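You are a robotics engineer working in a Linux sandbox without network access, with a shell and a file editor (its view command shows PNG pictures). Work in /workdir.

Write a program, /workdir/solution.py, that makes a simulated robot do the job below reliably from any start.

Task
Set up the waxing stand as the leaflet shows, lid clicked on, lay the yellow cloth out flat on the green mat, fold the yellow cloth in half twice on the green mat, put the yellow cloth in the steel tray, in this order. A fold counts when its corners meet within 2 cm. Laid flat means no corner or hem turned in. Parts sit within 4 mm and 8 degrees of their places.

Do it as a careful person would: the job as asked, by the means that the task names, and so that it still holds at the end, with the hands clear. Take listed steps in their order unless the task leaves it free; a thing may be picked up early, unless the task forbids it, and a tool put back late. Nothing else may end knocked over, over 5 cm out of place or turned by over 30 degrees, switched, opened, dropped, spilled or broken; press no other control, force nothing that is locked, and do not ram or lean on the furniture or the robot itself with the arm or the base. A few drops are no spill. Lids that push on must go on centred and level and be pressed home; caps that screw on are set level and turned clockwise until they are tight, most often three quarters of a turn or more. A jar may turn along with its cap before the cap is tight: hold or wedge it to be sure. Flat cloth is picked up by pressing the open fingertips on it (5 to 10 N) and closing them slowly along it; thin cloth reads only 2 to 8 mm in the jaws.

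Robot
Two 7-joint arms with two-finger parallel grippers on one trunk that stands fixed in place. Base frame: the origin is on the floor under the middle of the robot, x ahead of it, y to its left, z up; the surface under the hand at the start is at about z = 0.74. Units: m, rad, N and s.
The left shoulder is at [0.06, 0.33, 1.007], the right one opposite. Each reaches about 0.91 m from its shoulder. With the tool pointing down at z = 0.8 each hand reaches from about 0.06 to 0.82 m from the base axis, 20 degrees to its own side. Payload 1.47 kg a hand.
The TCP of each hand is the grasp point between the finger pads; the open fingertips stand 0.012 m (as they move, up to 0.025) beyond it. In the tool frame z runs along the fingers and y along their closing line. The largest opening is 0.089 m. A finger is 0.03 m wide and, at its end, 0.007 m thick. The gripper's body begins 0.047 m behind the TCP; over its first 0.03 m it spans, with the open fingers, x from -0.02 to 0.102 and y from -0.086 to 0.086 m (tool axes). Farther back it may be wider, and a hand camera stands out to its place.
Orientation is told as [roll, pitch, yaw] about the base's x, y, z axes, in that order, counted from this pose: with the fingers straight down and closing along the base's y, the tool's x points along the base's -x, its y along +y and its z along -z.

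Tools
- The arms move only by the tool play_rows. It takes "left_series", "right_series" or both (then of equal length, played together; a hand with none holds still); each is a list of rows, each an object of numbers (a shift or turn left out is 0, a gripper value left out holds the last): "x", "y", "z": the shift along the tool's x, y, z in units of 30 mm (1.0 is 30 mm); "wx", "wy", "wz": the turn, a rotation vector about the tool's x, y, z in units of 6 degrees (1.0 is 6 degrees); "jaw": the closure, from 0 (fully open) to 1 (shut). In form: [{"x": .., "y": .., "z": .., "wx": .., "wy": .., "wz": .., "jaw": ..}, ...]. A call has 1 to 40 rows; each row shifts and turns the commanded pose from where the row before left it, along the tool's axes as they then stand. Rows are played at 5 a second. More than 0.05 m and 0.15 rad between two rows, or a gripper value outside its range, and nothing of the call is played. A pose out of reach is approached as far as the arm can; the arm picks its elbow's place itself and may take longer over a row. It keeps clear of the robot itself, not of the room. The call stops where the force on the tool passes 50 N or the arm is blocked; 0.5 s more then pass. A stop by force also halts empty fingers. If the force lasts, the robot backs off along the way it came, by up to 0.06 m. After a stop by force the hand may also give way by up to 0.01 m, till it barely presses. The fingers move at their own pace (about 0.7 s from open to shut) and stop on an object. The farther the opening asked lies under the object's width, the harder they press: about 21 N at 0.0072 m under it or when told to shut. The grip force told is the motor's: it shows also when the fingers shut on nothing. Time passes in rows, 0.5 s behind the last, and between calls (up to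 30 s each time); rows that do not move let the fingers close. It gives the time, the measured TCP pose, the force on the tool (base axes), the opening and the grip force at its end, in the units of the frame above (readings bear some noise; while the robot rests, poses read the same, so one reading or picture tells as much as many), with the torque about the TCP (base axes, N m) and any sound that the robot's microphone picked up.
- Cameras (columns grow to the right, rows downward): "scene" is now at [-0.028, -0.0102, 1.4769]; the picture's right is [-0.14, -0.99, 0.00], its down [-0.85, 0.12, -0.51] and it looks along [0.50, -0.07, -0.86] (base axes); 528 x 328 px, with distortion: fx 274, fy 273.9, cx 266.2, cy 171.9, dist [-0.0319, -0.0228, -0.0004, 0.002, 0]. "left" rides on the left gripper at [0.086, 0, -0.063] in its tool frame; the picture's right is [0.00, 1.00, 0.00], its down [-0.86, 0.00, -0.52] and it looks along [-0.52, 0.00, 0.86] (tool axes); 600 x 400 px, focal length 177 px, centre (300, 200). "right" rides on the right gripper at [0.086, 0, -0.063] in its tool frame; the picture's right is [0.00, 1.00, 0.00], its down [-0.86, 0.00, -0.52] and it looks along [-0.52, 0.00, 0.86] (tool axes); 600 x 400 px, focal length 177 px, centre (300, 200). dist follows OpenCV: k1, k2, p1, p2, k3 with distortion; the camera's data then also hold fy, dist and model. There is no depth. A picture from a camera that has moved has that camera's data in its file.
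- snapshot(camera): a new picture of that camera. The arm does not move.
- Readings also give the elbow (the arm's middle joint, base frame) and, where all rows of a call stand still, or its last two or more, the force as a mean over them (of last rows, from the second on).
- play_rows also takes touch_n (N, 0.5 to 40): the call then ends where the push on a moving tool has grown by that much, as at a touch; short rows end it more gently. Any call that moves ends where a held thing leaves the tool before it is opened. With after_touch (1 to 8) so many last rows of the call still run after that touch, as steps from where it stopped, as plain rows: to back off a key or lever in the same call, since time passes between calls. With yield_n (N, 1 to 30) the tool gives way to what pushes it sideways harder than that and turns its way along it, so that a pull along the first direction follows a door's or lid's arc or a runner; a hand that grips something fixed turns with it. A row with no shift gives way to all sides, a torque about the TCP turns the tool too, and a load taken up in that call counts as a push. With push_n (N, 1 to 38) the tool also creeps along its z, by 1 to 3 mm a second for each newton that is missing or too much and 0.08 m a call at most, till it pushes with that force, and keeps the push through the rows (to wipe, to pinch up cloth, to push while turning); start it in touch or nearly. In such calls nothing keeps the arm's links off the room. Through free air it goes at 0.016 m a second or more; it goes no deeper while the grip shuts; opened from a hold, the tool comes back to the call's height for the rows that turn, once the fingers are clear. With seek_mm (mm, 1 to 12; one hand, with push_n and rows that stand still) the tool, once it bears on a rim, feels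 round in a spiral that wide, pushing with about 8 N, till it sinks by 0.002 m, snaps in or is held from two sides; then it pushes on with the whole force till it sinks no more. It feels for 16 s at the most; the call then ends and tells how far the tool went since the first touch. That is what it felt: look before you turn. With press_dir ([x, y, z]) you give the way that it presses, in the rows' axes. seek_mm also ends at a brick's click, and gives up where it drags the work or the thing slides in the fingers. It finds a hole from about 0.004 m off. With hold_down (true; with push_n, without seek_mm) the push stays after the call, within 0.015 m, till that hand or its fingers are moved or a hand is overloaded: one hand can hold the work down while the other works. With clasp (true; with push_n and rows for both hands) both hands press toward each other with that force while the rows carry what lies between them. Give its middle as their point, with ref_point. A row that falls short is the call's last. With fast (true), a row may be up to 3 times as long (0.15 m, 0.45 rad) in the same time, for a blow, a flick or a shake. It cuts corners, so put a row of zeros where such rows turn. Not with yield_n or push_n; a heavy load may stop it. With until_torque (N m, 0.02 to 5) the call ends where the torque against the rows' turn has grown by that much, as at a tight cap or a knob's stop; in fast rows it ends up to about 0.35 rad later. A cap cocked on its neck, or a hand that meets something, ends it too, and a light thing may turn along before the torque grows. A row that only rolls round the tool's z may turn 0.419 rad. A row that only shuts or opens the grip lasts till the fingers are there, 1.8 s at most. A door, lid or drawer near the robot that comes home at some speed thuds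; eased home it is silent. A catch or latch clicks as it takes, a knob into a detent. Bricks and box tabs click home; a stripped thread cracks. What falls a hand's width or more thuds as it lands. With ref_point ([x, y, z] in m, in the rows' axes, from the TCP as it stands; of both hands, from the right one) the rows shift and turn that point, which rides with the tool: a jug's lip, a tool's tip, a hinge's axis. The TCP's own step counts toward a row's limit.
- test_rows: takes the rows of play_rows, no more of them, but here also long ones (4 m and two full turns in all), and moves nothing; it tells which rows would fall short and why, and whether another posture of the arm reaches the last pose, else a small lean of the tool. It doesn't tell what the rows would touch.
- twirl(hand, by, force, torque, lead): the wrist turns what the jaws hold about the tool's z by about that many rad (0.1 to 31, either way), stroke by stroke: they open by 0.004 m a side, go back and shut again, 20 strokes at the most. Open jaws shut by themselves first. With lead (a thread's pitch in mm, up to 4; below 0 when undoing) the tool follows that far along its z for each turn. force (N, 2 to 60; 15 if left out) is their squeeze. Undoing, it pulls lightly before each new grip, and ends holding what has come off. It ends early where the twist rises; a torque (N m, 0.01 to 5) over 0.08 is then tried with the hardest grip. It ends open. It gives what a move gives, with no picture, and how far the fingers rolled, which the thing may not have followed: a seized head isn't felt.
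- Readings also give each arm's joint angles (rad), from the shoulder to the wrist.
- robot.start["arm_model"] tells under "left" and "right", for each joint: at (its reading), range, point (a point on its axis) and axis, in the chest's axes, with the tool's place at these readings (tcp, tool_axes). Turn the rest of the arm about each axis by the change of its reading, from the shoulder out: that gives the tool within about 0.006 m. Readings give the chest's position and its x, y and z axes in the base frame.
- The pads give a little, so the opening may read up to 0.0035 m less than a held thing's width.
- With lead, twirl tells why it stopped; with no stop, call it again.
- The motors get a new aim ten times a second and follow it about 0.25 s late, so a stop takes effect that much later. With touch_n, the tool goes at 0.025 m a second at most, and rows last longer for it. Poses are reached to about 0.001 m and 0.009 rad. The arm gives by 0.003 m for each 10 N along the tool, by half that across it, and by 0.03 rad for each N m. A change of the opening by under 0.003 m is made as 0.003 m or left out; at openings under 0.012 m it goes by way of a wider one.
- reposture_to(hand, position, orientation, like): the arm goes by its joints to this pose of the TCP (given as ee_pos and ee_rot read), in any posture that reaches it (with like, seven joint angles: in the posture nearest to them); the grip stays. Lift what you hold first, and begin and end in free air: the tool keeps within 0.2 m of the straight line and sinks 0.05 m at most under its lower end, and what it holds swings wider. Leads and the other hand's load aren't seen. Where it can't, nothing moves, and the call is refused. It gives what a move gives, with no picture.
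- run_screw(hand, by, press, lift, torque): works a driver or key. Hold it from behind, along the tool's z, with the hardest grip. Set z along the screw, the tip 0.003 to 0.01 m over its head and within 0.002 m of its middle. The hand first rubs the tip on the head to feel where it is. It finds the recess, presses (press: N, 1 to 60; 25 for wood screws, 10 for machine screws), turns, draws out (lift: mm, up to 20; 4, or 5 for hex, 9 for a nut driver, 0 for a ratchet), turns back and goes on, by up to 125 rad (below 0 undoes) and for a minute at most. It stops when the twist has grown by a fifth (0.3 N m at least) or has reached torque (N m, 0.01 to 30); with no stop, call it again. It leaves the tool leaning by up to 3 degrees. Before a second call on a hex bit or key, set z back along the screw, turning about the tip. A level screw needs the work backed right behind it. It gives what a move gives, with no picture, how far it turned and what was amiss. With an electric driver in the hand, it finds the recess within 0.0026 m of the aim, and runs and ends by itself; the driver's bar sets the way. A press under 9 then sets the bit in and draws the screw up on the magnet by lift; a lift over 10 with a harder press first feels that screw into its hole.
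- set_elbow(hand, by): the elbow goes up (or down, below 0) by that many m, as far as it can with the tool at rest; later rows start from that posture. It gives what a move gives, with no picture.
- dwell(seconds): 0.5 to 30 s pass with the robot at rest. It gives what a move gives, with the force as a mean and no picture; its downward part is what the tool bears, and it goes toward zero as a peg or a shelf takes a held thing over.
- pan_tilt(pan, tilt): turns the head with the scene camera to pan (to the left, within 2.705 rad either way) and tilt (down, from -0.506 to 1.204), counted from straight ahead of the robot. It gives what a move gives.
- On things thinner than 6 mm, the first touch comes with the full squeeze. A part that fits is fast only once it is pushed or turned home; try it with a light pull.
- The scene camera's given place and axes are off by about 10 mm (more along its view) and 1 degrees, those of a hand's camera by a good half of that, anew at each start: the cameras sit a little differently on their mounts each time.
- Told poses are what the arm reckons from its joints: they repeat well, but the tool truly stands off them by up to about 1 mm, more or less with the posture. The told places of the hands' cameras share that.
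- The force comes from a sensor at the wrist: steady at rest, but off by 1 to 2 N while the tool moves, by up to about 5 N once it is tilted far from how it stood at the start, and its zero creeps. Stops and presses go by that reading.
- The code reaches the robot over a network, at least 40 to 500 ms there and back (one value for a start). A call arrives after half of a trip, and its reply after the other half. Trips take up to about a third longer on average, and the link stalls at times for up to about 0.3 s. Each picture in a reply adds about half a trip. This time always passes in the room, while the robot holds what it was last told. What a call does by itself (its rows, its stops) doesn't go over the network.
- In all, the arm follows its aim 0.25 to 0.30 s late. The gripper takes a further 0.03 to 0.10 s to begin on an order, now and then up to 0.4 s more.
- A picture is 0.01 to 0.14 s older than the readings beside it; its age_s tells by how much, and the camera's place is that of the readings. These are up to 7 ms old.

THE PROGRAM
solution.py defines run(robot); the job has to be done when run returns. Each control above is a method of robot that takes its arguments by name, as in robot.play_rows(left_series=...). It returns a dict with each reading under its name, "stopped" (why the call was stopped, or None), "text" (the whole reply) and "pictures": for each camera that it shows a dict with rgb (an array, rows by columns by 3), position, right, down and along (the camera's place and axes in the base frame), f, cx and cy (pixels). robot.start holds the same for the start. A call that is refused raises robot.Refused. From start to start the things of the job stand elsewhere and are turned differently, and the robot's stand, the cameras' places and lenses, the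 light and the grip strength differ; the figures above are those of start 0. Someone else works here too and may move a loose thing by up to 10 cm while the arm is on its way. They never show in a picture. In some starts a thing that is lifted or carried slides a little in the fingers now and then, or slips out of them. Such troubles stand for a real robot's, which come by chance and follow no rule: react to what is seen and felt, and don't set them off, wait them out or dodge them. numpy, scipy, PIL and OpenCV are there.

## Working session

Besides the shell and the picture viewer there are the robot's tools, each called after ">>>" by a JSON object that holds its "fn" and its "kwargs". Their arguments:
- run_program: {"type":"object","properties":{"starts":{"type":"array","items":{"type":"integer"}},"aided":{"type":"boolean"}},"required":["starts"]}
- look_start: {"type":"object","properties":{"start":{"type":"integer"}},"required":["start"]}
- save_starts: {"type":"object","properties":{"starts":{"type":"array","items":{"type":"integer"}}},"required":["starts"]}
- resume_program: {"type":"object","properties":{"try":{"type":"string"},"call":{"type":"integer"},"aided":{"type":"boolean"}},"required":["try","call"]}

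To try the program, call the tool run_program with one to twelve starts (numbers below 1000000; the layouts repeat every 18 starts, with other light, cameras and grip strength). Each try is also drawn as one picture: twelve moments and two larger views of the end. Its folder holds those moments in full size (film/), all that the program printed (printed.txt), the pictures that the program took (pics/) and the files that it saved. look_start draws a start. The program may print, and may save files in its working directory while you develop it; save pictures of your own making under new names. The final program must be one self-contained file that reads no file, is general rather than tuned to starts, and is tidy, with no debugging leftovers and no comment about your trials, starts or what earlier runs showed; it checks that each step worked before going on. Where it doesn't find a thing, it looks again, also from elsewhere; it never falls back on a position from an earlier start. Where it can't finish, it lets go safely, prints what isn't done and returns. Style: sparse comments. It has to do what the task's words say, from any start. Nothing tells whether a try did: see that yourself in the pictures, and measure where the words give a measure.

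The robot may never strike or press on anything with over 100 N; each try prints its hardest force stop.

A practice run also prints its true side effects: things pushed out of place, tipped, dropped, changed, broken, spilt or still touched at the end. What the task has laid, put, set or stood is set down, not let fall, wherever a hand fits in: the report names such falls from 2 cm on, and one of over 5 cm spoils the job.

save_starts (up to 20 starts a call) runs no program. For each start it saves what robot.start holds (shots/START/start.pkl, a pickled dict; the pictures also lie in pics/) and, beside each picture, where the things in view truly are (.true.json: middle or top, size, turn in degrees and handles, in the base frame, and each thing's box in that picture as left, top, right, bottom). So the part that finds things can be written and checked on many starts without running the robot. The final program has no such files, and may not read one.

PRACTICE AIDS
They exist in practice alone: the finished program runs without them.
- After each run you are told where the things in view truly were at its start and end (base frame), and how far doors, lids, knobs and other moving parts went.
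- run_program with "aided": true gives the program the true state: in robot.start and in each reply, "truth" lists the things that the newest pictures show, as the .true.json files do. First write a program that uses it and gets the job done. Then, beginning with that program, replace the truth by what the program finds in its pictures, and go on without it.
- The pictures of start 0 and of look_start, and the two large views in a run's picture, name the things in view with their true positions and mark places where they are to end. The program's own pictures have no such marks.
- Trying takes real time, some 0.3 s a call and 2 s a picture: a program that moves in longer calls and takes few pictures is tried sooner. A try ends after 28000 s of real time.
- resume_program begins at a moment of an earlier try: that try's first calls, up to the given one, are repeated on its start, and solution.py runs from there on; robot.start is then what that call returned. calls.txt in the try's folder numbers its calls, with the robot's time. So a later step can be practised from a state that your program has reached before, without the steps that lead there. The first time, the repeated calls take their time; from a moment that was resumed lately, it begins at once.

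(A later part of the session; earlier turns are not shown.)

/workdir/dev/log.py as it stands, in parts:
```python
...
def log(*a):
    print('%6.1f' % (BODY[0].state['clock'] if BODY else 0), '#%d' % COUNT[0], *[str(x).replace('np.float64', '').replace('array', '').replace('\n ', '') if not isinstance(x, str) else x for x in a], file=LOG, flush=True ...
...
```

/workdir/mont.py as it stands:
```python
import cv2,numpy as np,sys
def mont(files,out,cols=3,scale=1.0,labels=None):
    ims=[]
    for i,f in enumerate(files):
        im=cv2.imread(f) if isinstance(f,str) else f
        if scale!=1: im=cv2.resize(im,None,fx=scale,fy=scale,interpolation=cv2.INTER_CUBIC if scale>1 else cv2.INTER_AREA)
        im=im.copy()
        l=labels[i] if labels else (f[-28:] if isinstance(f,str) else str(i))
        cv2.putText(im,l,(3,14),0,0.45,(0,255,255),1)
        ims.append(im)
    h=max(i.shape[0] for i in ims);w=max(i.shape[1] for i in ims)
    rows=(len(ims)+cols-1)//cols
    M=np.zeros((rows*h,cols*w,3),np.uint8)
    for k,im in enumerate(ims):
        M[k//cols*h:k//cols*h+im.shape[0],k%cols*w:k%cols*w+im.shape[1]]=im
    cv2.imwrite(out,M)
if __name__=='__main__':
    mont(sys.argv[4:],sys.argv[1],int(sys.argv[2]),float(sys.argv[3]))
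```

```bash
cd /workdir; cat dev/site.py; cat dev/run_cloth.py dev/run_stand.py
```

```text
MAT = Shape(rectangle(MAT_SIDE, MAT_SIDE), MAT_TOP, 'green', 0.15, cell=0.007, yaws=(-0.8, 0.8))
PLATE = Shape(rectangle(0.25, 0.1), 0.748, 'bright', 0.3, cell=0.004)
LEAFLET = Shape(rectangle(0.03, 0.42), 0.745, 'bright', 0.4, cell=0.005, sides=(1, 2, 3), yaws=(-0.7, 0.7))
TRAY = Shape(rectangle(0.218, 0.218), 0.765, 'pale', 0.11, cell=0.003, yaws=(-np.pi / 4, np.pi / 4))
TRAY.cues = [('pale', (-0.5, 1, -0.5))]
CAMERA = np.array([0.086, 0, -0.063])
PARK = {h: Pose([0.34, 0.42 * s, 1.06], 2.6 * s) for h, s in SIDE.items()}


def prism(outline, place, low, high):
    points = along_outline(outline, 0.008)[0]
    heights = np.linspace(low, high, int((high - low) / 0.012) + 2)
    return placed(np.concatenate([level(points, z) for z in heights]), place)


def strain(hand, pose):
    """What a pose costs the arm; infinite out of reach."""
    span = stretch(hand, pose)
    if not 0.135 < span < ARM_SPAN or wrist_room(hand, pose.p, pose.yaw) < 0.12:
        return np.inf
    return 40 * max(0, 0.19 - span) + 20 * max(0, span - 0.6) + 2.5 * np.linalg.norm(pose.lean)


def own_yaw(hand, p, yaw):
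    """The same yaw, counted as the hand's last joint can take it."""
    middle = azimuth(hand, p) + SIDE[hand] * np.pi
    return middle + wrap(yaw - middle)


def drawn_in(hand, pose):
    while stretch(hand, pose) > ARM_SPAN:
        pose = pose.shifted(at(-0.005 * heading(azimuth(hand, pose.p)), 0))
    return pose


class Site:
    """What is known of the table, and moves that keep clear of it."""

    def __init__(self, body):
        self.body = body
        self.mounts = {}
        self.obstacles = {}
        self.mat = self.leaflet = None

    def cloud(self, but=()):
        return np.concatenate([[[0, 0, 0]]] + [c for name, c in self.obstacles.items() if name not in but])

    def room(self, pose, width, cloud):
        corners = np.concatenate([box_corners(box) for box in hand_boxes(width)[[1, 2, 4, 5, 6, 7, 8]]])
        near = cloud[np.linalg.norm(cloud - pose.p + 0.1 * pose.R[:, 2], axis=1) < 0.25]
        above = np.min(corners @ pose.R[2]) + pose.p[2] - TABLE
        return min(above, clearance(pose, width, near)) if len(near) else above

    def other_hand(self, hand):
        other = HANDS[hand == 'left']
        pose = self.body.aim[other]
        wrist = pose.p - 0.27 * pose.R[:, 2]
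        arm = np.linspace(wrist, self.body.state[other + '_elbow'], 8)[:, None] + 0.06 * np.r_[np.eye(3), -np.eye(3)]
        return np.r_[hand_points(pose, self.body.width(other)), arm.reshape(-1, 3)]

    def route(self, hand, goal, floor, width, but=()):
        """The lowest clear way up, across and down."""
        here, cloud = self.body.aim[hand], np.r_[self.cloud(but), self.other_hand(hand)]
        options = []
        for rise in np.arange(0, 0.2, 0.03):
            a, b = (drawn_in(hand, p.raised(max(p.p[2], floor + rise))) for p in (here, goal))
            for share in (0.5, 0.0, 1.0):
                middle = a.toward(b, share)
                middle = drawn_in(hand, Pose((a.p + b.p) / 2, middle.yaw, middle.lean))
                poses = [p.toward(q, t) for p, q in ((a, middle), (middle, b)) for t in np.linspace(0, 1, 7)]
                room = min(self.room(p, width, cloud) for p in poses)
                sound = all(stretch(hand, p) > 0.135 and wrist_room(hand, p.p, p.yaw) > 0 for p in poses)
                options.append((min(room, 0.02) - (not sound), -len(options), [a, middle, b, goal]))
                if options[-1][0] >= 0.02:
                    return options[-1][2]
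        return max(options)[2]

    def tuck(self, hand):
        elbow = np.array(self.body.state[hand + '_elbow'])[:2] - SHOULDER[hand][:2]
        if abs(elbow @ heading(azimuth(hand, self.body.aim[hand].p) + np.pi / 2)) > 0.07:
            self.body.call('set_elbow', hand=hand, by=0.2)

    def travel(self, hand, goal, floor=0.86, jaw=None, but=(), **options):
        body = self.body
        width = body.width(hand) if jaw is None else max(body.width(hand), OPENING * (1 - jaw))
        self.tuck(hand)
        arrived = body.go(hand, *self.route(hand, goal, floor, width, but), jaw=jaw, rest=2, **options)
        self.tuck(hand)
        return arrived

    def park(self, *hands):
        for hand in hands:
            self.travel(hand, PARK[hand], floor=0.95)

    def look(self, camera):
        view = View(self.body.call('snapshot', camera=camera)['pictures'][camera], self.mounts.get(camera, np.zeros(6)))
        if camera in HANDS:
            pose = self.body.pose(camera)
            for box in [*hand_boxes(self.body.width(camera))[:6], np.array([(-0.03, -0.056, -0.056), (0.032, 0.056, -0.045)])]:
                view.hide(box_corners(box) @ pose.R.T + pose.p)
        return view

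    def viewpoint(self, hand, point, yaw=None, lean=None, behind=0.0):
        """A pose that brings the hand's camera to the point or as near to it as may be."""
        cloud, way = np.r_[self.cloud(), self.other_hand(hand)], heading(azimuth(hand, point))
        wish = self.body.aim[hand].yaw if yaw is None else own_yaw(hand, point, yaw)
        options = []
        for turn in np.arange(-3, 3.1, 0.25):
            for tilt in [0 * way, 0.2 * way, 0.4 * way] if lean is None else [lean]:
                for back in (0, 0.02, 0.05, 0.1, 0.15, 0.2, 0.3, -0.05, -0.1):
                    pose = Pose(point, wish + turn, tilt)
                    pose = pose.shifted(at(-back * way, 0) - pose.R @ (CAMERA - [behind, 0, 0]))
                    cost = strain(hand, pose) + 25 * abs(back) + abs(turn) * (0.3 if yaw is None else 4)
                    options.append((cost, len(options), pose))
        for cost, _, pose in sorted(options):
            if np.isfinite(cost) and self.room(pose, OPENING, cloud) > 0.02:
                return pose
        raise Trouble('found no place to look from')

    def look_from(self, hand, point, yaw=None, lean=None, jaw=None, behind=0.0):
        self.travel(hand, self.viewpoint(hand, point, yaw, lean, behind), jaw=jaw)
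        return self.look(hand)

    def find_mat(self):
        self.body.follow({h: [self.body.aim[h].raised(max(1.03, self.body.aim[h].p[2]))] for h in HANDS}, jaw=1)
        self.park(*HANDS)
        for head in (None, (0, 1.0), (0.4, 0.9), (-0.4, 0.9), (0, 0.7)):
            if head:
                self.body.call('pan_tilt', pan=head[0], tilt=head[1])
            view = self.look('scene')
            for place in MAT.search([view], (0.25, -0.5), (0.85, 0.5)):
                self.mat, share = MAT.fit([view], place)
                if share > 0.4:
                    return
        raise Trouble('the green mat is not to be seen')

    def calibrate(self, camera, views):
        """Finds how a camera really sits, from the mat's edges in its pictures."""
        x = np.r_[np.zeros(6), self.mat]
        doubt = np.r_[[0.02] * 3, [0.01] * 3, [0.02, 0.02, 0.05] if camera in HANDS else [1e-5] * 3]

        def misfit(y, seen):
            for view in views:
                view.set_mount(y[:6])
            return np.r_[MAT.misfit(views, seen, y[6:]), (y - np.r_[np.zeros(6), self.mat]) / doubt]

        for reach in (25, 8, 3, 2):
            seen = [MAT.sightings(view, x[6:], reach, all_sides=True) for view in views]
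            x = least_squares(misfit, x, loss='cauchy', f_scale=reach / 6, x_scale=doubt, args=(seen,)).x
            off = misfit(x, seen)[:-9]
        if np.sum(np.abs(off) < 1) < 100 * len(views):
            return False
        self.mounts[camera], self.mat = x[:6], x[6:]
        return True

    def study_mat(self, hand):
        side, views = SIDE[hand], []
        for attempt in range(2):
            for ahead, aside, height, yaw, lean in ((0.05, 0.2, 0.28, 3.1, 0), (0.05, -0.05, 0.2, 3.1, 0),
                                                    (-0.1, -0.1, 0.25, 1.6, 0), (0.0, -0.05, 0.25, 1.6, 0.4),
                                                    (-0.1, 0.1, 0.3, 0.3, 0)):
                point = at(self.mat[:2] + [ahead, side * aside], TABLE + height + 0.03 * attempt)
                views.append(self.look_from(hand, point, side * yaw, np.array([0, -side * lean]), jaw=1))
            if self.calibrate(hand, views):
                return views
        raise Trouble(f'the {hand} camera does not show the mat clearly')

    def note_leaflet(self, views):
        for place in LEAFLET.search(views, self.mat[:2] + [0.1, -0.3], self.mat[:2] + [0.45, 0.7]):
            across, up = np.meshgrid(np.linspace(-0.22, 0.22, 23), np.linspace(0, 1, 18))
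            sheet = np.stack([0.193 * up - 0.018, across, TABLE + 0.268 * up], -1).reshape(-1, 3)
            self.leaflet, self.obstacles['leaflet'] = place, placed(sheet, place)

    def behind_leaflet(self, xy):
        if self.leaflet is None:
            return np.zeros(xy.shape[:-1], bool)
        ahead, aside = np.moveaxis(turned(xy - self.leaflet[:2], -self.leaflet[2]), -1, 0)
        return (ahead > -0.02) & (np.abs(aside) < 0.21 + 0.2 * ahead)
@guarded
def run(robot):
    b=Body(robot);site=Site(b)
    site.find_mat();log('mat',site.mat)
    views=site.study_mat('left');site.note_leaflet(views);site.park('left')
    site.study_mat('right');site.park('right');checkpoint(site,'calibrated');log(site.mat,site.leaflet)
    c=Cloth(site)
    for attempt in range(2):
        try:
            if not c.open_up():
                log('STAGE open_up failed'); c.put_down(); continue
            seen=c.survey();stage('rough')
            for i in range(2):
                if seen.share<0.5 or seen.share>0.95: break
                ok=c.spread(seen)
                seen=c.survey();stage('spread' if ok else 'spread missed')
            if seen.share>0.93: break
        except Slipped as e:
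            log('STAGE slipped',e); c.put_down()
    else: return
    for i in range(2):
        ok=c.fold_once(seen); seen=c.survey(); stage('fold1' if ok else 'fold1 missed')
        if ok: break
    for i in range(2):
        ok=c.fold_again(seen); seen=c.survey(); stage('fold2' if ok else 'fold2 missed')
        if ok: break
    c.aside('left'); c.find_tray()
    assert c.stow(seen)
    site.look_from('right',at(c.tray,1.0),jaw=1,behind=0.06); stage('tray')
def run(robot):
    b=Body(robot);site=Site(b)
    site.find_mat();log('mat',site.mat)
    views=site.study_mat('left');log('mat',site.mat,site.mounts)
    st=Stand(site);st.survey(views);log('mat',site.mat,site.mounts,'leaflet',site.leaflet,'plate',st.plate,st.loose)
    st.set_up()
    site.park('left');site.look('scene')
```

```bash
cd /workdir; cat lg.sh st.sh sv.py at.py; ls runs | tail -12; ./lg.sh runs/072_start13 | cut -c1-260 | tail -50
```

```text
#!/bin/bash
# lg.sh rundir [full]
if [ -n "$2" ]; then sed -E 's/d01 12 23 30 02 13//' $1/log.txt | cut -c1-250; else sed -E 's/TRUE +[a-z]* ?\[\[.*\]\]/T/; s/d01 12 23 30 02 13//' $1/log.txt | cut -c1-200; fi
#!/bin/bash
cd /workdir; for d in $(ls -d runs/$1_start* | sort -V); do echo "== $d"; grep -E -A${2:-0} --no-group-separator 'STAGE|CRASH|Error|Trouble|Slipped' $d/log.txt | sed 's/STAGE //' | cut -c1-170; done
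import sys,glob,cv2,re,json,numpy as np
from mont import mont
# sv.py cols scale run:call ... ; the survey pair that ends with that call, laid flat
import importlib.util
src=open('dev/motion.py').read()+open('dev/vision.py').read()
exec(src)
def pic(f):
    j=json.load(open(f[:-4]+'.json')); j['rgb']=cv2.imread(f)[...,::-1]; return j
def flat(d,call,n=2):
    fs=sorted(glob.glob(d+'/pics/*.png'))
    calls=[l.split() for l in open(d+'/calls.txt')]
    k=sum(1 for c in calls if c[0].isdigit() and int(c[0])<=call and c[-1]=='snapshot')
    fs=[f for f in fs if not f.split('/')[-1].startswith('000')]
    return fs[k-n:k]
if __name__=='__main__':
    ims=[];names=[]
    for a in sys.argv[3:]:
        r,c=a.split(':'); d=glob.glob('runs/'+r.replace('_','_start'))[0]
        import pickle
        S=pickle.load(open((glob.glob(d+'/site.pkl') or ['runs/038_start0/site.pkl'])[0],'rb'))
        plan=Plan(S['mat'][:2]-0.22,S['mat'][:2]+0.22,0.001); tot=0;W=0
        for f in flat(d,int(c)):
            cam=f.split('_')[-1][:-4]; v=View(pic(f),S['mounts'].get(cam,np.zeros(6)))
            laid=np.stack([plan.of(v,np.ascontiguousarray(v.rgb[...,i]),0.745) for i in (2,1,0)],-1)
            w=(np.isfinite(laid[...,0])/np.linalg.norm(level(plan.xy,0.745)-v.position,axis=-1)**40)[...,None]
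            tot=tot+w*np.nan_to_num(laid);W=W+w
        im=(tot/np.maximum(W,1e-9))[::-1,::-1]; im=np.clip(im*220/np.percentile(im,97),0,255)
        ims.append(np.ascontiguousarray(im.astype(np.uint8)));names.append(a)
    mont(ims,'v/a.png',int(sys.argv[1]),float(sys.argv[2]),names)
import sys,glob,cv2
from mont import mont
from sv import flat
# at.py cols scale x0 x1 y0 y1 run:call ... ; the last picture up to that call
x0,x1,y0,y1=map(int,sys.argv[3:7]); ims=[]
for a in sys.argv[7:]:
    r,c=a.split(':'); d=glob.glob('runs/'+r.replace('_','_start'))[0]
    im=cv2.imread(flat(d,int(c),1)[0])[y0:y1,x0:x1]
    ims.append((im*min(3,230/max(1,__import__('numpy').percentile(im,98)))).clip(0,255).astype('uint8'))
mont(ims,'v/a.png',int(sys.argv[1]),float(sys.argv[2]),sys.argv[7:])
071_start13
071_start17
071_start3
071_start4
071_start6
072_start1
072_start10
072_start13
072_start17
072_start3
072_start4
072_start9
 205.8 #103 laid
 205.8 #103    T open 0.64 top 0.819  [209, 279, 257, 190, 313, 332]
 214.5 #108 survey 0.669 True blunt [ 6. 15.  3.  5.] sides [228. 259. 275. 275.]
 214.5 #108    T open 0.65 top 0.788  [210, 279, 270, 218, 341, 344]
 214.5 #108 STAGE rough open 0.65 [210, 279, 270, 218, 341, 344] xy  z [20, 0, 0, -1]
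 223.9 #111   imbalance [0.35 0.26] [(7.2), (5.7)]
 225.4 #112   imbalance [-0.06  0.05] [(6.9), (6.4)]
 228.1 #113    >> play_rows ['stopped in row 10 (right hand): the force on the tool passed its limit at 50 N (the readings are from after the stop); the commanded pose is now the measured one']
 228.1 #113 pinched [(([ 0.3504, -0.1129,  0.7695]), ([-0.,  0.]), 0.002), (([ 0.3483, -0.309 ,  0.7685]), ([-0., -0.]), 0.0012)]
 229.3 #114 lifted [0.002, 0.0012]
 229.3 #114    T open 0.61 top 0.788  [185, 224, 251, 219, 313, 304]
 233.8 #117   imbalance [0.02] [(7.2)]
 243.5 #118 pinched [(([ 0.3475, -0.3084,  0.7686]), ([-0.01, -0.01]), 0.0012)]
 244.8 #119 lifted [0.0008]
 244.8 #119    T open 0.61 top 0.787  [185, 220, 256, 219, 313, 304]
 249.0 #122   imbalance [-0.52] [(6.3)]
 250.5 #123   imbalance [0.32] [(6.0)]
 252.0 #124   imbalance [0.46] [(6.2)]
 253.4 #125   imbalance [0.09] [(6.2)]
 257.3 #126 pinched [(([ 0.3482, -0.3085,  0.7687]), ([-0.  , -0.01]), 0.0016)]
 258.6 #127 lifted [0.0016]
 258.6 #127    T open 0.61 top 0.788  [185, 217, 261, 219, 314, 304]
 272.6 #136 hanging 0.236 room 0.05 -0.0 [(-0.2), (0.0), (0.1), (0.0), (0.2), (-0.0), (1.4)]
 272.6 #136    T open 0.16 top 1.09  [241, 252, 262, 292, 381, 357]
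 277.8 #139 laid
 277.8 #139    T open 0.85 top 0.792  [273, 242, 290, 292, 399, 374]
 282.2 #142    T open 0.84 top 0.766  [273, 249, 289, 287, 401, 375]
 284.9 #143    T open 0.87 top 0.766  [295, 294, 306, 287, 429, 407]
 295.0 #148 survey 0.952 True blunt [5. 5. 3. 7.] sides [296. 317. 301. 312.]
 295.0 #148    T open 0.94 top 0.761  [317, 301, 315, 296, 441, 429]
 295.0 #148 STAGE spread open 0.94 [317, 301, 315, 296, 441, 429] xy  z [0, 5, 0, 4]
 302.0 #151   imbalance [ 0.11 -0.12] [(7.2), (6.9)]
 303.4 #152    >> play_rows ['stopped in row 4 (right hand): the force on the tool passed its limit at 50 N (the readings are from after the stop); the commanded pose is now the measured one']
 303.4 #152 pinched [(([ 0.2697, -0.0845,  0.7697]), ([-0.01,  0.01]), 0.0187), (([ 0.2661, -0.3347,  0.7693]), ([-0.01, -0.  ]), 0.0179)]
 304.7 #153 lifted [0.0016, 0.0]
 304.7 #153    T open 0.93 top 0.77  [303, 287, 312, 297, 436, 412]
 308.6 #156    >> play_rows ['stopped in row 6 (right hand): the force on the tool passed its limit at 50 N (the readings are from after the stop); the commanded pose is now the measured one']
 310.7 #157   imbalance [0.09] [(4.7)]
 316.0 #158    >> play_rows ['stopped in row 6 (right hand): the force on the tool passed its limit at 50 N (the readings are from after the stop); the commanded pose is now the measured one']
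 316.0 #158 pinched [(([ 0.2677, -0.3339,  0.7688]), ([-0.01,  0.  ]), 0.0055)]
 317.3 #159 lifted [0.0]
 317.3 #159    T open 0.94 top 0.77  [303, 289, 311, 297, 437, 412]
 321.7 #162   imbalance [0.11] [(24.0)]
 324.0 #163    >> play_rows ['stopped in row 3 (right hand): the force on the tool passed its limit at 50 N (the readings are from after the stop); the commanded pose is now the measured one']
 324.0 #163 pinched [(([ 0.2687, -0.3338,  0.7693]), ([-0.01,  0.  ]), 0.0195)]
 325.8 #164 lifted [0.0]
 325.8 #164    T open 0.94 top 0.77  [303, 289, 311, 297, 437, 412]
 331.7 #169 survey 0.952 True blunt [ 4.  5. 10.  9.] sides [297. 301. 287. 309.]
 331.7 #169    T open 0.94 top 0.761  [303, 289, 311, 297, 437, 412]
 331.7 #169 STAGE spread missed open 0.94 [303, 289, 311, 297, 437, 412] xy  z [0, 0, 0, 4]
```

```bash
cd /workdir; for s in 10 3; do echo == $s; ./lg.sh runs/072_start$s | grep -v imbalance | cut -c1-170 | head -38; done; ls runs/072_start10 runs/072_start10/film
```

```text
== 10
   1.4 #1    elbow right 0.1 play_rows
  15.7 #5 mat [ 0.532   0.0004 -0.0118]
  65.2 #29 CHECKPOINT calibrated
  65.2 #29 [ 0.5344 -0.0043  0.0005] [0.8151 0.2958 0.06  ]
  72.6 #34 heap [ 0.4654 -0.3663 -0.0069] [ 0.6024 -0.2826] [-0.6942 -0.7198] [ 0.576 -0.31 ] 0.0012273449137393394 True
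  93.3 #38 pinched [(([ 0.5768, -0.3089,  0.7908]), ([0., 0.]), 0.002)]
  94.7 #39 lifted [0.002]
  94.7 #39    T open 0.28 top 0.798  [130, 89, 155, 140, 68, 243]
 108.7 #45 trailed
 108.7 #45    T open 0.39 top 0.831  [232, 178, 215, 159, 69, 324]
 116.5 #48 tip [ 0.3858 -0.0418] [ 0.2516 -0.9678]
 128.9 #53 pinched [(([ 0.3989, -0.0832,  0.7698]), ([ 0.  , -0.01]), 0.0016)]
 130.3 #54 lifted [0.0016]
 130.3 #54    T open 0.37 top 0.831  [228, 175, 212, 159, 67, 315]
 135.8 #56    elbow right -0.09 play_rows
 143.5 #62 hanging 0.319 room 0.161 0.4 [(0.5), (0.8), (1.2), (2.2)]
 143.5 #62    T open 0.22 top 1.047  [214, 286, 220, 163, 92, 309]
 148.9 #65 laid
 148.9 #65    T open 0.36 top 0.819  [206, 275, 245, 190, 93, 317]
 155.0 #69 tip [ 0.4674 -0.0193] [ 0.9988 -0.0496]
 166.9 #74 pinched [(([ 0.5102, -0.0239,  0.7698]), ([0.01, 0.  ]), 0.002)]
 168.2 #75 lifted [0.002]
 168.2 #75    T open 0.31 top 0.815  [56, 138, 238, 186, 95, 208]
 177.5 #80 hanging 0.209 room 0.048 0.4 [(0.2), (0.8), (3.0)]
 177.5 #80    T open 0.14 top 1.085  [113, 281, 215, 154, 231, 261]
 183.7 #83 laid
 183.7 #83    T open 0.44 top 0.814  [120, 189, 214, 151, 179, 265]
 190.7 #88 survey 0.476 True blunt [13. 30.  5.  3.] sides [254. 247. 204. 141.]
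 190.7 #88    T open 0.46 top 0.785  [121, 205, 242, 148, 206, 264]
 190.7 #88 STAGE rough open 0.46 [121, 205, 242, 148, 206, 264] xy  z [3, 0, 6, 4]
 198.5 #93 heap [ 0.4654 -0.3663 -0.0069] [0.6907 0.1243] [-0.5622 -0.827 ] [0.6694 0.0929] 0.35160116641780853 True
 212.0 #98 pinched [(([0.6719, 0.0993, 0.7713]), ([0.11, 0.16]), 0.0016)]
 213.3 #99 lifted [0.0016]
 213.3 #99    T open 0.45 top 0.779  [119, 191, 230, 148, 197, 259]
 226.8 #105 trailed
 226.8 #105    T open 0.39 top 0.826  [84, 238, 208, 229, 316, 156]
 233.1 #107 tip [ 0.5638 -0.033 ] [-0.6703 -0.7421]
 250.4 #112 pinched [(([ 0.5376, -0.0659,  0.7701]), ([ 0.01, -0.01]), 0.0024)]
== 3
   1.5 #1    elbow left 0.12 play_rows
  14.9 #5 mat [0.4597 0.0955 0.0042]
  65.8 #29 CHECKPOINT calibrated
  65.8 #29 [ 0.4856  0.0958 -0.001 ] [0.7448 0.356  0.06  ]
  73.9 #34 heap [ 0.4556 -0.2592  0.0709] [ 0.5806 -0.16  ] [-0.5913 -0.8065] [ 0.5581 -0.1906] -0.0018648634249213841 True
  91.1 #41 pinched [(([ 0.5591, -0.1904,  0.7906]), ([0.  , 0.01]), 0.002)]
  92.6 #42 lifted [0.002]
  92.6 #42    T open 0.27 top 0.798  [130, 89, 137, 131, 68, 225]
 107.5 #48 trailed
 107.5 #48    T open 0.49 top 0.828  [170, 203, 225, 193, 68, 339]
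 114.0 #49    elbow left -0.13 play_rows
 115.5 #51 tip [0.3959 0.0703] [ 0.1865 -0.9825]
 132.1 #56 pinched [(([0.404 , 0.0279, 0.7688]), ([ 0., -0.]), 0.0015)]
 133.5 #57 lifted [0.0013]
 133.5 #57    T open 0.48 top 0.828  [161, 197, 226, 197, 71, 338]
 146.6 #61 pinched [(([0.4046, 0.028 , 0.7686]), ([ 0., -0.]), 0.0013)]
 148.0 #62 lifted [0.0008]
 148.0 #62    T open 0.48 top 0.828  [160, 196, 227, 198, 71, 339]
 169.0 #71 pinched [(([0.4043, 0.028 , 0.7689]), ([0., 0.]), 0.002)]
 170.5 #72 lifted [0.002]
 170.5 #72    T open 0.47 top 0.828  [158, 201, 226, 200, 74, 333]
 173.2 #73    elbow left 0.11 play_rows
 177.3 #75    elbow left 0.17 play_rows
 177.3 #75    elbow right -0.09 play_rows
 192.8 #86 hanging 0.34 room 0.168 -0.4 [(0.0), (0.4), (0.4), (0.6), (1.2), (1.2)]
 192.8 #86    T open 0.24 top 1.041  [140, 278, 225, 207, 162, 337]
 201.0 #91 laid
 201.0 #91    T open 0.32 top 0.812  [139, 273, 222, 204, 191, 332]
 206.9 #95 tip [0.4498 0.0773] [ 0.9965 -0.0833]
 222.1 #99 pinched [(([0.4928, 0.0735, 0.7688]), ([ 0.  , -0.01]), 0.002)]
 223.5 #100 lifted [0.002]
 223.5 #100    T open 0.29 top 0.812  [125, 230, 218, 189, 189, 309]
 229.0 #102    elbow left 0.11 play_rows
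 237.1 #108 hanging 0.202 room 0.048 -0.3 [(0.3), (0.8), (2.4)]
 237.1 #108    T open 0.14 top 1.085  [122, 288, 211, 165, 214, 276]
 244.2 #112 laid
 244.2 #112    T open 0.41 top 0.814  [115, 182, 207, 159, 149, 272]
 251.7 #117 survey 0.443 True blunt [12.  8.  6. 12.] sides [251. 232. 183. 137.]
runs/072_start10:
calls.txt
film
film.png
log.txt
pics
printed.txt
sil_01.png
sil_02.png
sil_03.png
sil_04.png
sil_05.png
sil_06.png
sil_07.png
sil_08.png
sil_09.png
sil_10.png
sil_11.png
site.pkl
solution.py

runs/072_start10/film:
00_0s.png
01_23s.png
02_41s.png
03_70s.png
04_101s.png
05_123s.png
06_155s.png
07_187s.png
08_233s.png
09_294s.png
10_347s.png
11_430s.png
```

```bash
cd /workdir; python3 at.py 4 0.75 0 600 0 400 072_10:34 072_10:48 072_10:69 072_10:88 072_3:34 072_3:51 072_3:95 072_3:117 072_1:34 072_1:50 072_1:72 072_1:100; ./lg.sh runs/072_start1 1| grep -E "tip|TRUE" | cut -c1-230 | head -12;  ./lg.sh runs/072_start10 1| grep -E "tip|TRUE" | cut -c1-230 | head -11
```

```text
 104.0 #42    TRUE  [[0.543, -0.288, 0.745], [0.561, -0.413, 0.775], [0.59, -0.328, 0.773], [0.638, -0.196, 0.741]] open 0.27 top 0.798  [130, 90, 144, 132, 68, 233]
 118.0 #48    TRUE  [[0.464, -0.099, 0.745], [0.567, 0.0, 0.744], [0.539, -0.115, 0.746], [0.542, -0.28, 0.795]] open 0.34 top 0.828  [143, 118, 172, 203, 77, 286]
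 126.2 #51 tip [ 0.5641 -0.001 ] [-0.1849 -0.9828]
 140.3 #56    TRUE  [[0.463, -0.099, 0.745], [0.553, 0.004, 0.744], [0.539, -0.117, 0.746], [0.542, -0.28, 0.795]] open 0.34 top 0.828  [137, 122, 170, 204, 78, 289]
 151.5 #61    TRUE  [[0.463, -0.099, 0.745], [0.563, 0.002, 0.744], [0.539, -0.116, 0.745], [0.542, -0.28, 0.795]] open 0.34 top 0.828  [142, 120, 171, 204, 78, 287]
 176.3 #71    TRUE  [[0.463, -0.099, 0.746], [0.557, -0.014, 0.771], [0.539, -0.117, 0.745], [0.542, -0.28, 0.795]] open 0.33 top 0.828  [129, 108, 171, 203, 78, 268]
 196.8 #82    TRUE  [[0.297, 0.031, 0.893], [0.413, 0.21, 1.048], [0.421, 0.013, 0.819], [0.406, -0.104, 1.001]] open 0.24 top 1.048  [264, 302, 217, 204, 146, 318]
 203.1 #85    TRUE  [[0.512, 0.026, 0.745], [0.713, 0.208, 0.817], [0.504, 0.02, 0.744], [0.704, -0.123, 0.764]] open 0.35 top 0.817  [281, 290, 247, 244, 10, 335]
 210.1 #89 tip [0.5051 0.02  ] [ 0.996  -0.0897]
 227.7 #96    TRUE  [[0.514, 0.03, 0.765], [0.686, 0.203, 0.744], [0.504, 0.021, 0.744], [0.702, -0.128, 0.763]] open 0.38 top 0.814  [245, 257, 249, 246, 25, 332]
 236.9 #100    TRUE  [[0.348, 0.148, 1.081], [0.425, 0.186, 0.814], [0.392, -0.085, 0.803], [0.41, -0.049, 1.027]] open 0.11 top 1.083  [280, 273, 228, 213, 365, 318]
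 244.4 #104    TRUE  [[0.678, 0.147, 0.813], [0.503, 0.186, 0.745], [0.482, -0.113, 0.744], [0.745, -0.053, 0.76]] open 0.67 top 0.815  [192, 300, 270, 217, 333, 340]
  94.7 #39    TRUE  [[0.472, -0.333, 0.745], [0.438, -0.455, 0.775], [0.498, -0.39, 0.772], [0.6, -0.276, 0.75]] open 0.28 top 0.798  [130, 89, 155, 140, 68, 243]
 108.7 #45    TRUE  [[0.566, -0.184, 0.744], [0.383, -0.041, 0.744], [0.542, -0.12, 0.749], [0.522, -0.33, 0.789]] open 0.39 top 0.831  [232, 178, 215, 159, 69, 324]
 116.5 #48 tip [ 0.3858 -0.0418] [ 0.2516 -0.9678]
 130.3 #54    TRUE  [[0.566, -0.184, 0.744], [0.385, -0.047, 0.764], [0.543, -0.122, 0.753], [0.522, -0.33, 0.789]] open 0.37 top 0.831  [228, 175, 212, 159, 67, 315]
 143.5 #62    TRUE  [[0.373, -0.013, 0.91], [0.369, 0.152, 1.047], [0.37, -0.02, 0.818], [0.365, -0.152, 0.994]] open 0.22 top 1.047  [214, 286, 220, 163, 92, 309]
 148.9 #65    TRUE  [[0.554, -0.005, 0.744], [0.668, 0.149, 0.819], [0.462, -0.017, 0.744], [0.659, -0.162, 0.76]] open 0.36 top 0.819  [206, 275, 245, 190, 93, 317]
 155.0 #69 tip [ 0.4674 -0.0193] [ 0.9988 -0.0496]
 168.2 #75    TRUE  [[0.563, -0.002, 0.744], [0.598, 0.038, 0.761], [0.47, -0.013, 0.762], [0.656, -0.162, 0.76]] open 0.31 top 0.815  [56, 138, 238, 186, 95, 208]
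 177.5 #80    TRUE  [[0.349, -0.038, 0.901], [0.376, 0.033, 0.817], [0.298, 0.101, 1.078], [0.364, -0.1, 1.041]] open 0.14 top 1.085  [113, 281, 215, 154, 231, 261]
 183.7 #83    TRUE  [[0.544, -0.047, 0.747], [0.461, 0.04, 0.744], [0.628, 0.097, 0.811], [0.682, -0.105, 0.766]] open 0.44 top 0.814  [120, 189, 214, 151, 179, 265]
 190.7 #88    TRUE  [[0.544, -0.048, 0.747], [0.461, 0.04, 0.744], [0.645, 0.131, 0.75], [0.679, -0.109, 0.748]] open 0.46 top 0.785  [121, 205, 242, 148, 206, 264]
```

View /workdir/v/a.png

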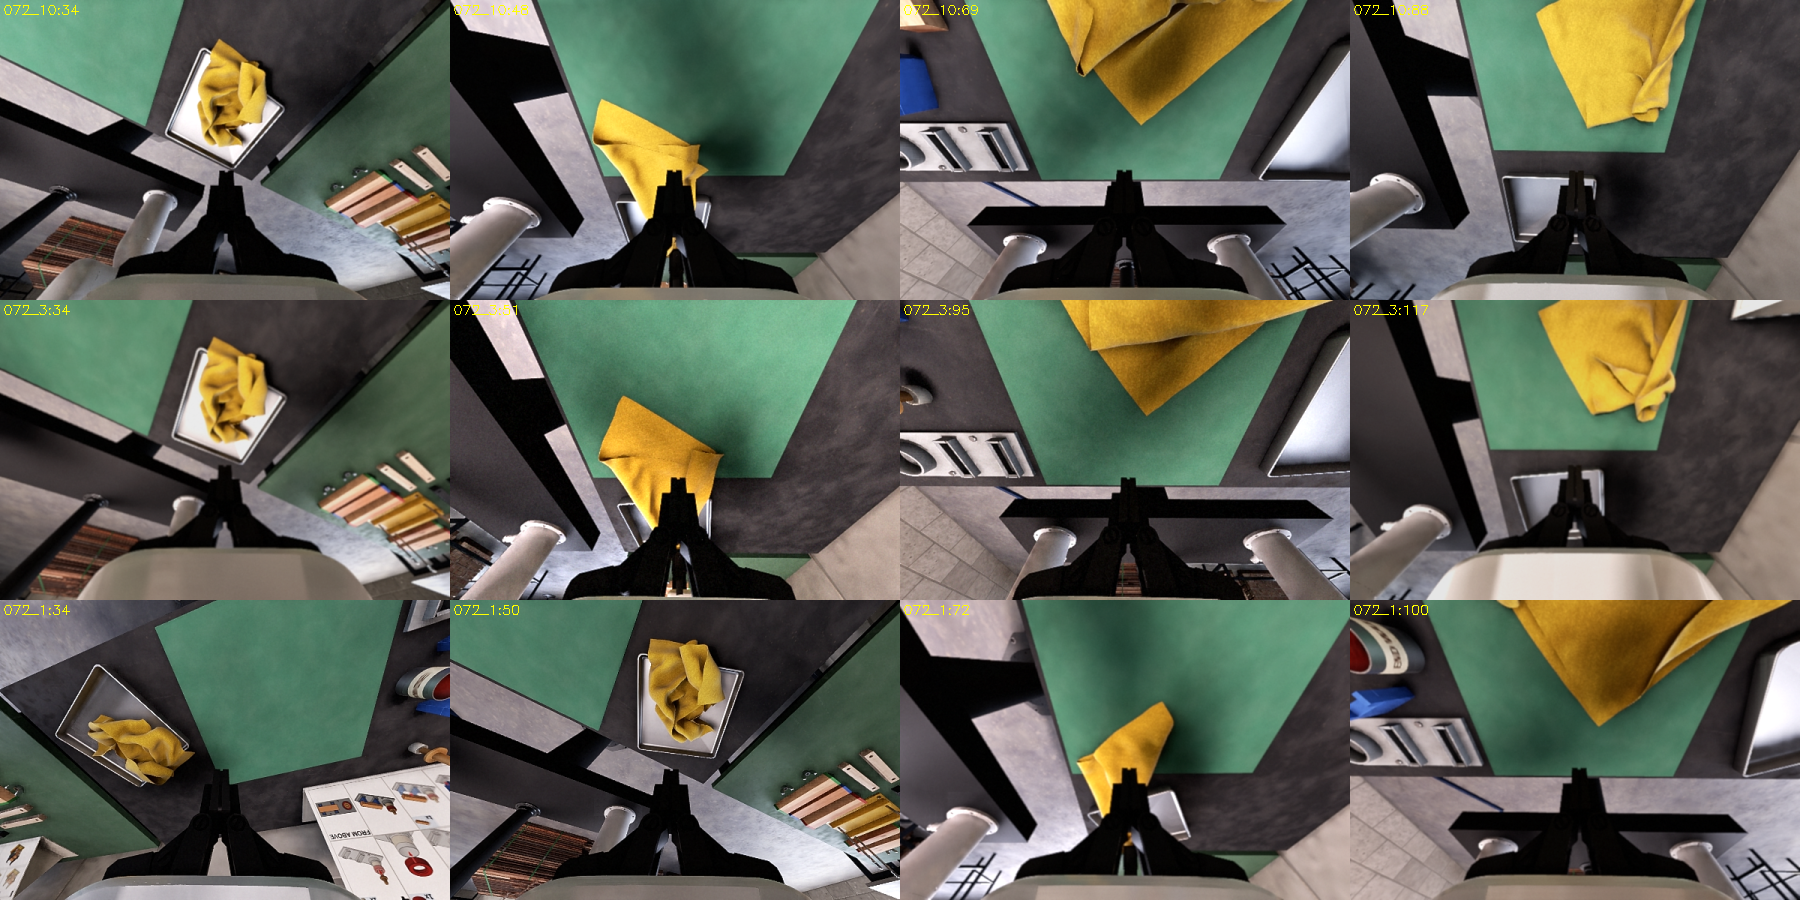

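```bash
cd /workdir; for s in 4 9; do echo == $s; ./lg.sh runs/072_start$s | grep -v -E "imbalance|elbow" | cut -c1-210 | sed -n 4,30p; done; grep -h -i -E "slip|left the" runs/072_start*/printed.txt | head
```

```text
== 4
  74.2 #42 heap [ 0.3767 -0.3971 -0.0848] [ 0.5188 -0.3226] [-0.7527 -0.6583] [ 0.4902 -0.3476] -7.611741791893611e-05 True
  84.2 #46 pinched [(([ 0.4922, -0.3471,  0.7905]), ([0., 0.]), 0.0021)]
  85.4 #47 lifted [0.0021]
  85.4 #47    T open 0.27 top 0.798  [130, 90, 145, 134, 67, 233]
  97.6 #53 trailed
  97.6 #53    T open 0.4 top 0.831  [124, 108, 192, 189, 56, 296]
 105.4 #56 tip [ 0.4675 -0.0885] [-0.0631 -0.998 ]
 115.3 #60 pinched [(([ 0.4653, -0.1316,  0.7687]), ([ 0.01, -0.  ]), 0.0)]
 116.2 #61    >> play_rows ['stopped in row 3 (left hand): the held thing left the tool; the commanded pose is now the measured one']
 116.2 #61 lifted [0.0]
 116.2 #61    T open 0.39 top 0.831  [125, 107, 191, 187, 55, 296]
 128.0 #65 pinched [(([ 0.4653, -0.1317,  0.7688]), ([0., 0.]), 0.0016)]
 129.2 #66 lifted [0.0016]
 129.2 #66    T open 0.39 top 0.831  [118, 105, 192, 188, 51, 294]
 150.0 #81 hanging 0.34 room 0.154 0.0 [(0.2), (0.0), (0.2), (0.3), (0.2), (0.4), (0.7), (0.9)]
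 150.0 #81    T open 0.3 top 1.043  [279, 306, 213, 205, 162, 334]
 151.2 #82    >> play_rows ['stopped in row 1 (left hand): the held thing left the tool; the commanded pose is now the measured one']
 151.2 #82 STAGE slipped the cloth slipped out of the fingers
 171.2 #94 heap [ 0.3767 -0.3971 -0.0848] [ 0.3013 -0.0551] [ 0.9302 -0.367 ] [ 0.3366 -0.0691] 0.2144835024756518 True
 189.2 #101 pinched [(([ 0.3387, -0.0675,  0.7691]), ([-0., -0.]), 0.0021)]
 190.4 #102 lifted [0.0021]
 190.4 #102    T open 0.22 top 0.796  [223, 238, 10, 101, 102, 245]
 201.1 #108 trailed
 201.1 #108    T open 0.39 top 0.831  [178, 255, 156, 204, 145, 364]
 208.2 #111 tip [ 0.548  -0.0979] [ 0.0182 -0.9998]
 219.9 #116 pinched [(([ 0.5513, -0.1411,  0.7691]), ([-0.  , -0.01]), 0.0016)]
 221.1 #117 lifted [0.0016]
== 9
  65.8 #35 heap [ 0.4174 -0.4618 -0.1237] [ 0.5635 -0.3938] [-0.7656 -0.6433] [ 0.5344 -0.4183] 0.0017808279250955683 True
  81.2 #42 pinched [(([ 0.5363, -0.4184,  0.791 ]), ([0., 0.]), 0.002)]
  82.4 #43 lifted [0.002]
  82.4 #43    T open 0.27 top 0.798  [129, 87, 154, 138, 68, 241]
  94.9 #49 trailed
  94.9 #49    T open 0.4 top 0.83  [232, 180, 212, 156, 68, 317]
 102.7 #52 tip [ 0.3247 -0.1501] [ 0.2514 -0.9679]
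 113.9 #57 pinched [(([ 0.3349, -0.1927,  0.7689]), ([ 0., -0.]), 0.0011)]
 115.1 #58 lifted [0.0011]
 115.1 #58    T open 0.4 top 0.831  [235, 187, 211, 156, 68, 315]
 123.4 #62 pinched [(([ 0.3355, -0.1921,  0.7688]), ([ 0., -0.]), 0.0011)]
 124.6 #63 lifted [0.0011]
 124.6 #63    T open 0.4 top 0.831  [236, 188, 210, 156, 68, 315]
 134.3 #68 pinched [(([ 0.3363, -0.1921,  0.7689]), ([-0., -0.]), 0.0011)]
 135.5 #69 lifted [0.0011]
 135.5 #69    T open 0.39 top 0.831  [238, 189, 208, 155, 67, 316]
 138.8 #70 STAGE slipped the cloth slipped out of the fingers
 140.9 #71    >> play_rows ['stopped in row 8 (left hand): the held thing left the tool; the commanded pose is now the measured one']
 158.3 #81 heap [ 0.4174 -0.4618 -0.1237] [0.2969 0.0303] [ 0.1219 -0.9925] [ 0.3015 -0.0074] 0.3276400103750963 True
 174.0 #88 pinched [(([ 0.3033, -0.0072,  0.7688]), ([-0.03, -0.  ]), 0.002)]
 175.3 #89 lifted [0.002]
 175.3 #89    T open 0.22 top 0.812  [233, 199, 159, 112, 71, 214]
 187.7 #95 trailed
 187.7 #95    T open 0.38 top 0.86  [210, 180, 160, 137, 31, 330]
 194.8 #98 tip [ 0.4407 -0.1507] [ 0.1918 -0.9814]
 211.9 #104 pinched [(([ 0.4491, -0.194 ,  0.7689]), ([-0.  , -0.01]), 0.0017)]
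 213.1 #105 lifted [0.0017]
```

```bash
cd /workdir; for s in 4 9; do ./lg.sh runs/072_start$s 1| grep -v -E "elbow" | cut -c1-200 | sed -n 11,24p; done; python3 at.py 3 1.5 100 500 50 350 072_4:56 072_9:52 072_3:51
```

```text
 105.4 #56 tip [ 0.4675 -0.0885] [-0.0631 -0.998 ]
 111.0 #59   imbalance [-0.11] [(6.9)]
 115.3 #60 pinched [(([ 0.4653, -0.1316,  0.7687]), ([ 0.01, -0.  ]), 0.0)]
 116.2 #61    >> play_rows ['stopped in row 3 (left hand): the held thing left the tool; the commanded pose is now the measured one']
 116.2 #61 lifted [0.0]
 116.2 #61    TRUE  [[0.429, -0.205, 0.76], [0.471, -0.088, 0.744], [0.481, -0.195, 0.744], [0.489, -0.378, 0.799]] open 0.39 top 0.831  [125, 107, 191, 187, 55, 296]
 120.4 #64   imbalance [-0.24] [(6.3)]
 128.0 #65 pinched [(([ 0.4653, -0.1317,  0.7688]), ([0., 0.]), 0.0016)]
 129.2 #66 lifted [0.0016]
 129.2 #66    TRUE  [[0.433, -0.203, 0.758], [0.465, -0.09, 0.745], [0.481, -0.194, 0.745], [0.489, -0.378, 0.8]] open 0.39 top 0.831  [118, 105, 192, 188, 51, 294]
 150.0 #81 hanging 0.34 room 0.154 0.0 [(0.2), (0.0), (0.2), (0.3), (0.2), (0.4), (0.7), (0.9)]
 150.0 #81    TRUE  [[0.16, -0.084, 0.891], [0.288, 0.129, 1.017], [0.302, -0.101, 0.815], [0.284, -0.205, 1.0]] open 0.3 top 1.043  [279, 306, 213, 205, 162, 334]
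 151.2 #82    >> play_rows ['stopped in row 1 (left hand): the held thing left the tool; the commanded pose is now the measured one']
 151.2 #82 STAGE slipped the cloth slipped out of the fingers
  82.4 #43    TRUE  [[0.429, -0.428, 0.745], [0.38, -0.544, 0.775], [0.447, -0.488, 0.772], [0.56, -0.385, 0.751]] open 0.27 top 0.798  [129, 87, 154, 138, 68, 241]
  94.9 #49 trailed
  94.9 #49    TRUE  [[0.511, -0.288, 0.744], [0.328, -0.146, 0.745], [0.491, -0.223, 0.75], [0.464, -0.429, 0.791]] open 0.4 top 0.83  [232, 180, 212, 156, 68, 317]
 102.7 #52 tip [ 0.3247 -0.1501] [ 0.2514 -0.9679]
 109.7 #56   imbalance [-0.15] [(7.8)]
 113.9 #57 pinched [(([ 0.3349, -0.1927,  0.7689]), ([ 0., -0.]), 0.0011)]
 115.1 #58 lifted [0.0011]
 115.1 #58    TRUE  [[0.511, -0.288, 0.744], [0.319, -0.152, 0.747], [0.491, -0.224, 0.752], [0.463, -0.429, 0.791]] open 0.4 top 0.831  [235, 187, 211, 156, 68, 315]
 119.2 #61   imbalance [-0.1] [(5.9)]
 123.4 #62 pinched [(([ 0.3355, -0.1921,  0.7688]), ([ 0., -0.]), 0.0011)]
 124.6 #63 lifted [0.0011]
 124.6 #63    TRUE  [[0.511, -0.288, 0.744], [0.317, -0.153, 0.748], [0.491, -0.224, 0.753], [0.463, -0.429, 0.791]] open 0.4 top 0.831  [236, 188, 210, 156, 68, 315]
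 128.7 #66   imbalance [-0.36] [(7.7)]
 130.1 #67   imbalance [-0.] [(6.0)]
```

View /workdir/v/a.png

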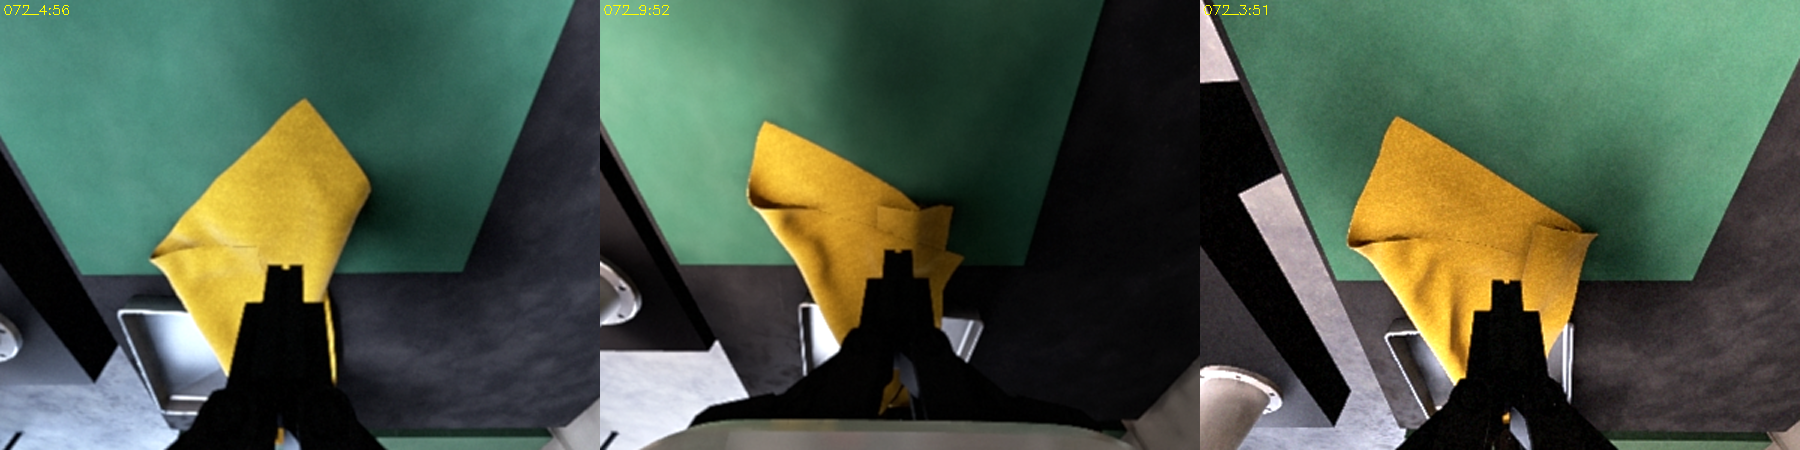

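```bash
cd /workdir; cat > pinchstat.py <<'E'
import re,glob,sys,collections
rows=[]
for d in sorted(glob.glob('runs/0[5-7]*_start*')):
    try: L=open(d+'/log.txt').read().split('\n')
    except: continue
    kind='?';imb=None;first=True
    for l in L:
        m=re.match(r'\s*[\d.]+ #(\d+) (.*)',l)
        if not m: continue
        t=m.group(2).strip()
        for k in ('heap','tip','survey','fold 2','stow'):
            if t.startswith(k): kind=k;first=True
        if t.startswith('STAGE'): kind='after '+t.split()[1];first=True
        if t.startswith('imbalance'): imb=t[10:]
        if t.startswith('lifted'):
            if first: rows.append((kind,d[5:],eval(t[7:]),imb))
            first=False
by=collections.defaultdict(list)
for k,d,w,i in rows: by[k]+= [round(x*1e4) for x in w]
for k,v in by.items(): print(k,len(v),sorted(v))
for r in rows:
    if r[0]=='tip' and min(r[2])<0.0015: print(r)
E
python3 pinchstat.py | cut -c1-600; cat dev/run_x.py
```

```text
survey 6 [17, 20, 20, 21, 21, 23]
fold 2 5 [23, 24, 24, 27, 27]
stow 4 [21, 27, 28, 108]
heap 34 [15, 16, 20, 20, 20, 20, 20, 20, 20, 20, 20, 20, 20, 20, 20, 20, 20, 20, 20, 20, 20, 20, 20, 21, 21, 21, 21, 21, 21, 21, 21, 21, 23, 76]
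tip 77 [0, 0, 0, 0, 0, 0, 0, 0, 0, 0, 0, 0, 0, 0, 0, 0, 0, 8, 8, 11, 12, 12, 12, 13, 13, 15, 15, 15, 15, 16, 16, 16, 16, 16, 16, 16, 16, 16, 17, 17, 17, 20, 20, 20, 20, 20, 20, 20, 20, 20, 20, 20, 20, 20, 20, 20, 20, 20, 20, 20, 20, 20, 20, 20, 20, 20, 21, 21, 21, 21, 21, 21, 21, 21, 24, 24, 24]
after rough 38 [0, 0, 8, 11, 12, 12, 13, 13, 13, 13, 16, 16, 16, 17, 20, 20, 20, 20, 20, 20, 20, 20, 20, 20, 20, 20, 20, 20, 21, 21, 21, 21, 21, 21, 21, 23, 25, 35]
after spread 26 [0, 16, 16, 16, 16, 20, 20, 20, 20, 20, 20, 20, 20, 20, 20, 21, 21, 21, 21, 21, 21, 21, 23, 23, 24, 25]
('tip', '057_start1', [0.0], '[-0.06] [np.float64(7.1)]')
('tip', '057_start10', [0.0008], '[-0.04] [np.float64(7.7)]')
('tip', '057_start11', [0.0], '[-0.05] [np.float64(8.1)]')
('tip', '057_start11', [0.0], '[-0.09] [np.float64(7.6)]')
('tip', '057_start15', [0.0], '[0.12] [np.float64(6.4)]')
('tip', '057_start17', [0.0012], '[0.21] [np.float64(7.4)]')
('tip', '057_start17', [0.0012], '[0.06] [np.float64(6.5)]')
('tip', '057_start3', [0.0008], '[-0.01] [np.float64(6.4)]')
('tip', '057_start3', [0.0], '[-0.21] [np.float64(7.5)]')
('tip', '057_start3', [0.0], '[0.06] [np.float64(6.4)]')
('tip', '057_start4', [0.0], '[0.27] [np.float64(-0.2)]')
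('tip', '057_start4', [0.0], '[-1.] [np.float64(-0.5)]')
('tip', '057_start4', [0.0], '[0.94] [np.float64(6.5)]')
('tip', '057_start4', [0.0], '[-0.18] [np.float64(-0.6)]')
('tip', '057_start4', [0.0], '[-0.23] [np.float64(7.2)]')
('tip', '057_start4', [0.0], '[-0.08] [np.float64(7.5)]')
('tip', '057_start6', [0.0], '[0.19] [np.float64(6.9)]')
('tip', '071_start17', [0.0], '[-0.06] [(7.1)]')
('tip', '072_start1', [0.0], '[0.04] [(6.7)]')
('tip', '072_start10', [0.0012], '[0.03] [(7.0)]')
('tip', '072_start13', [0.0], '[0.09] [(7.1)]')
('tip', '072_start3', [0.0013], '[-0.21] [(6.1)]')
('tip', '072_start3', [0.0013], '[-0.25] [(7.3)]')
('tip', '072_start4', [0.0], '[-0.11] [(6.9)]')
('tip', '072_start9', [0.0011], '[-0.15] [(7.8)]')
@guarded
def run(robot):
    v=variant()
    b,site,c=resume(robot,'057_start6')
    h='left'
    refresh('right'); refresh(); cloth_truth(); p=own()[3]; log(b.aim['right'].p)
    if b.width('left')<0.01: c.let_go('left')
    c.aside('left')
    c.carry({'right':[b.aim['right'].raised(1.0),Pose([0.45,-0.1,1.0],-np.pi)]},step=0.03)
    tgt=np.array([0.45,-0.1,0.98])
    for yaw in (-np.pi,-np.pi/2-0.3):
        c.carry({'right':[Pose([0.45,-0.1,1.0],yaw)]},step=0.03)
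        site.travel(h,Pose(tgt+[0,0.11,-0.04],np.pi/2,(0,-1.1)),jaw=1); site.look(h); cloth_truth()
        b.go(h,b.aim[h].shifted([0,0.1,0]))
```

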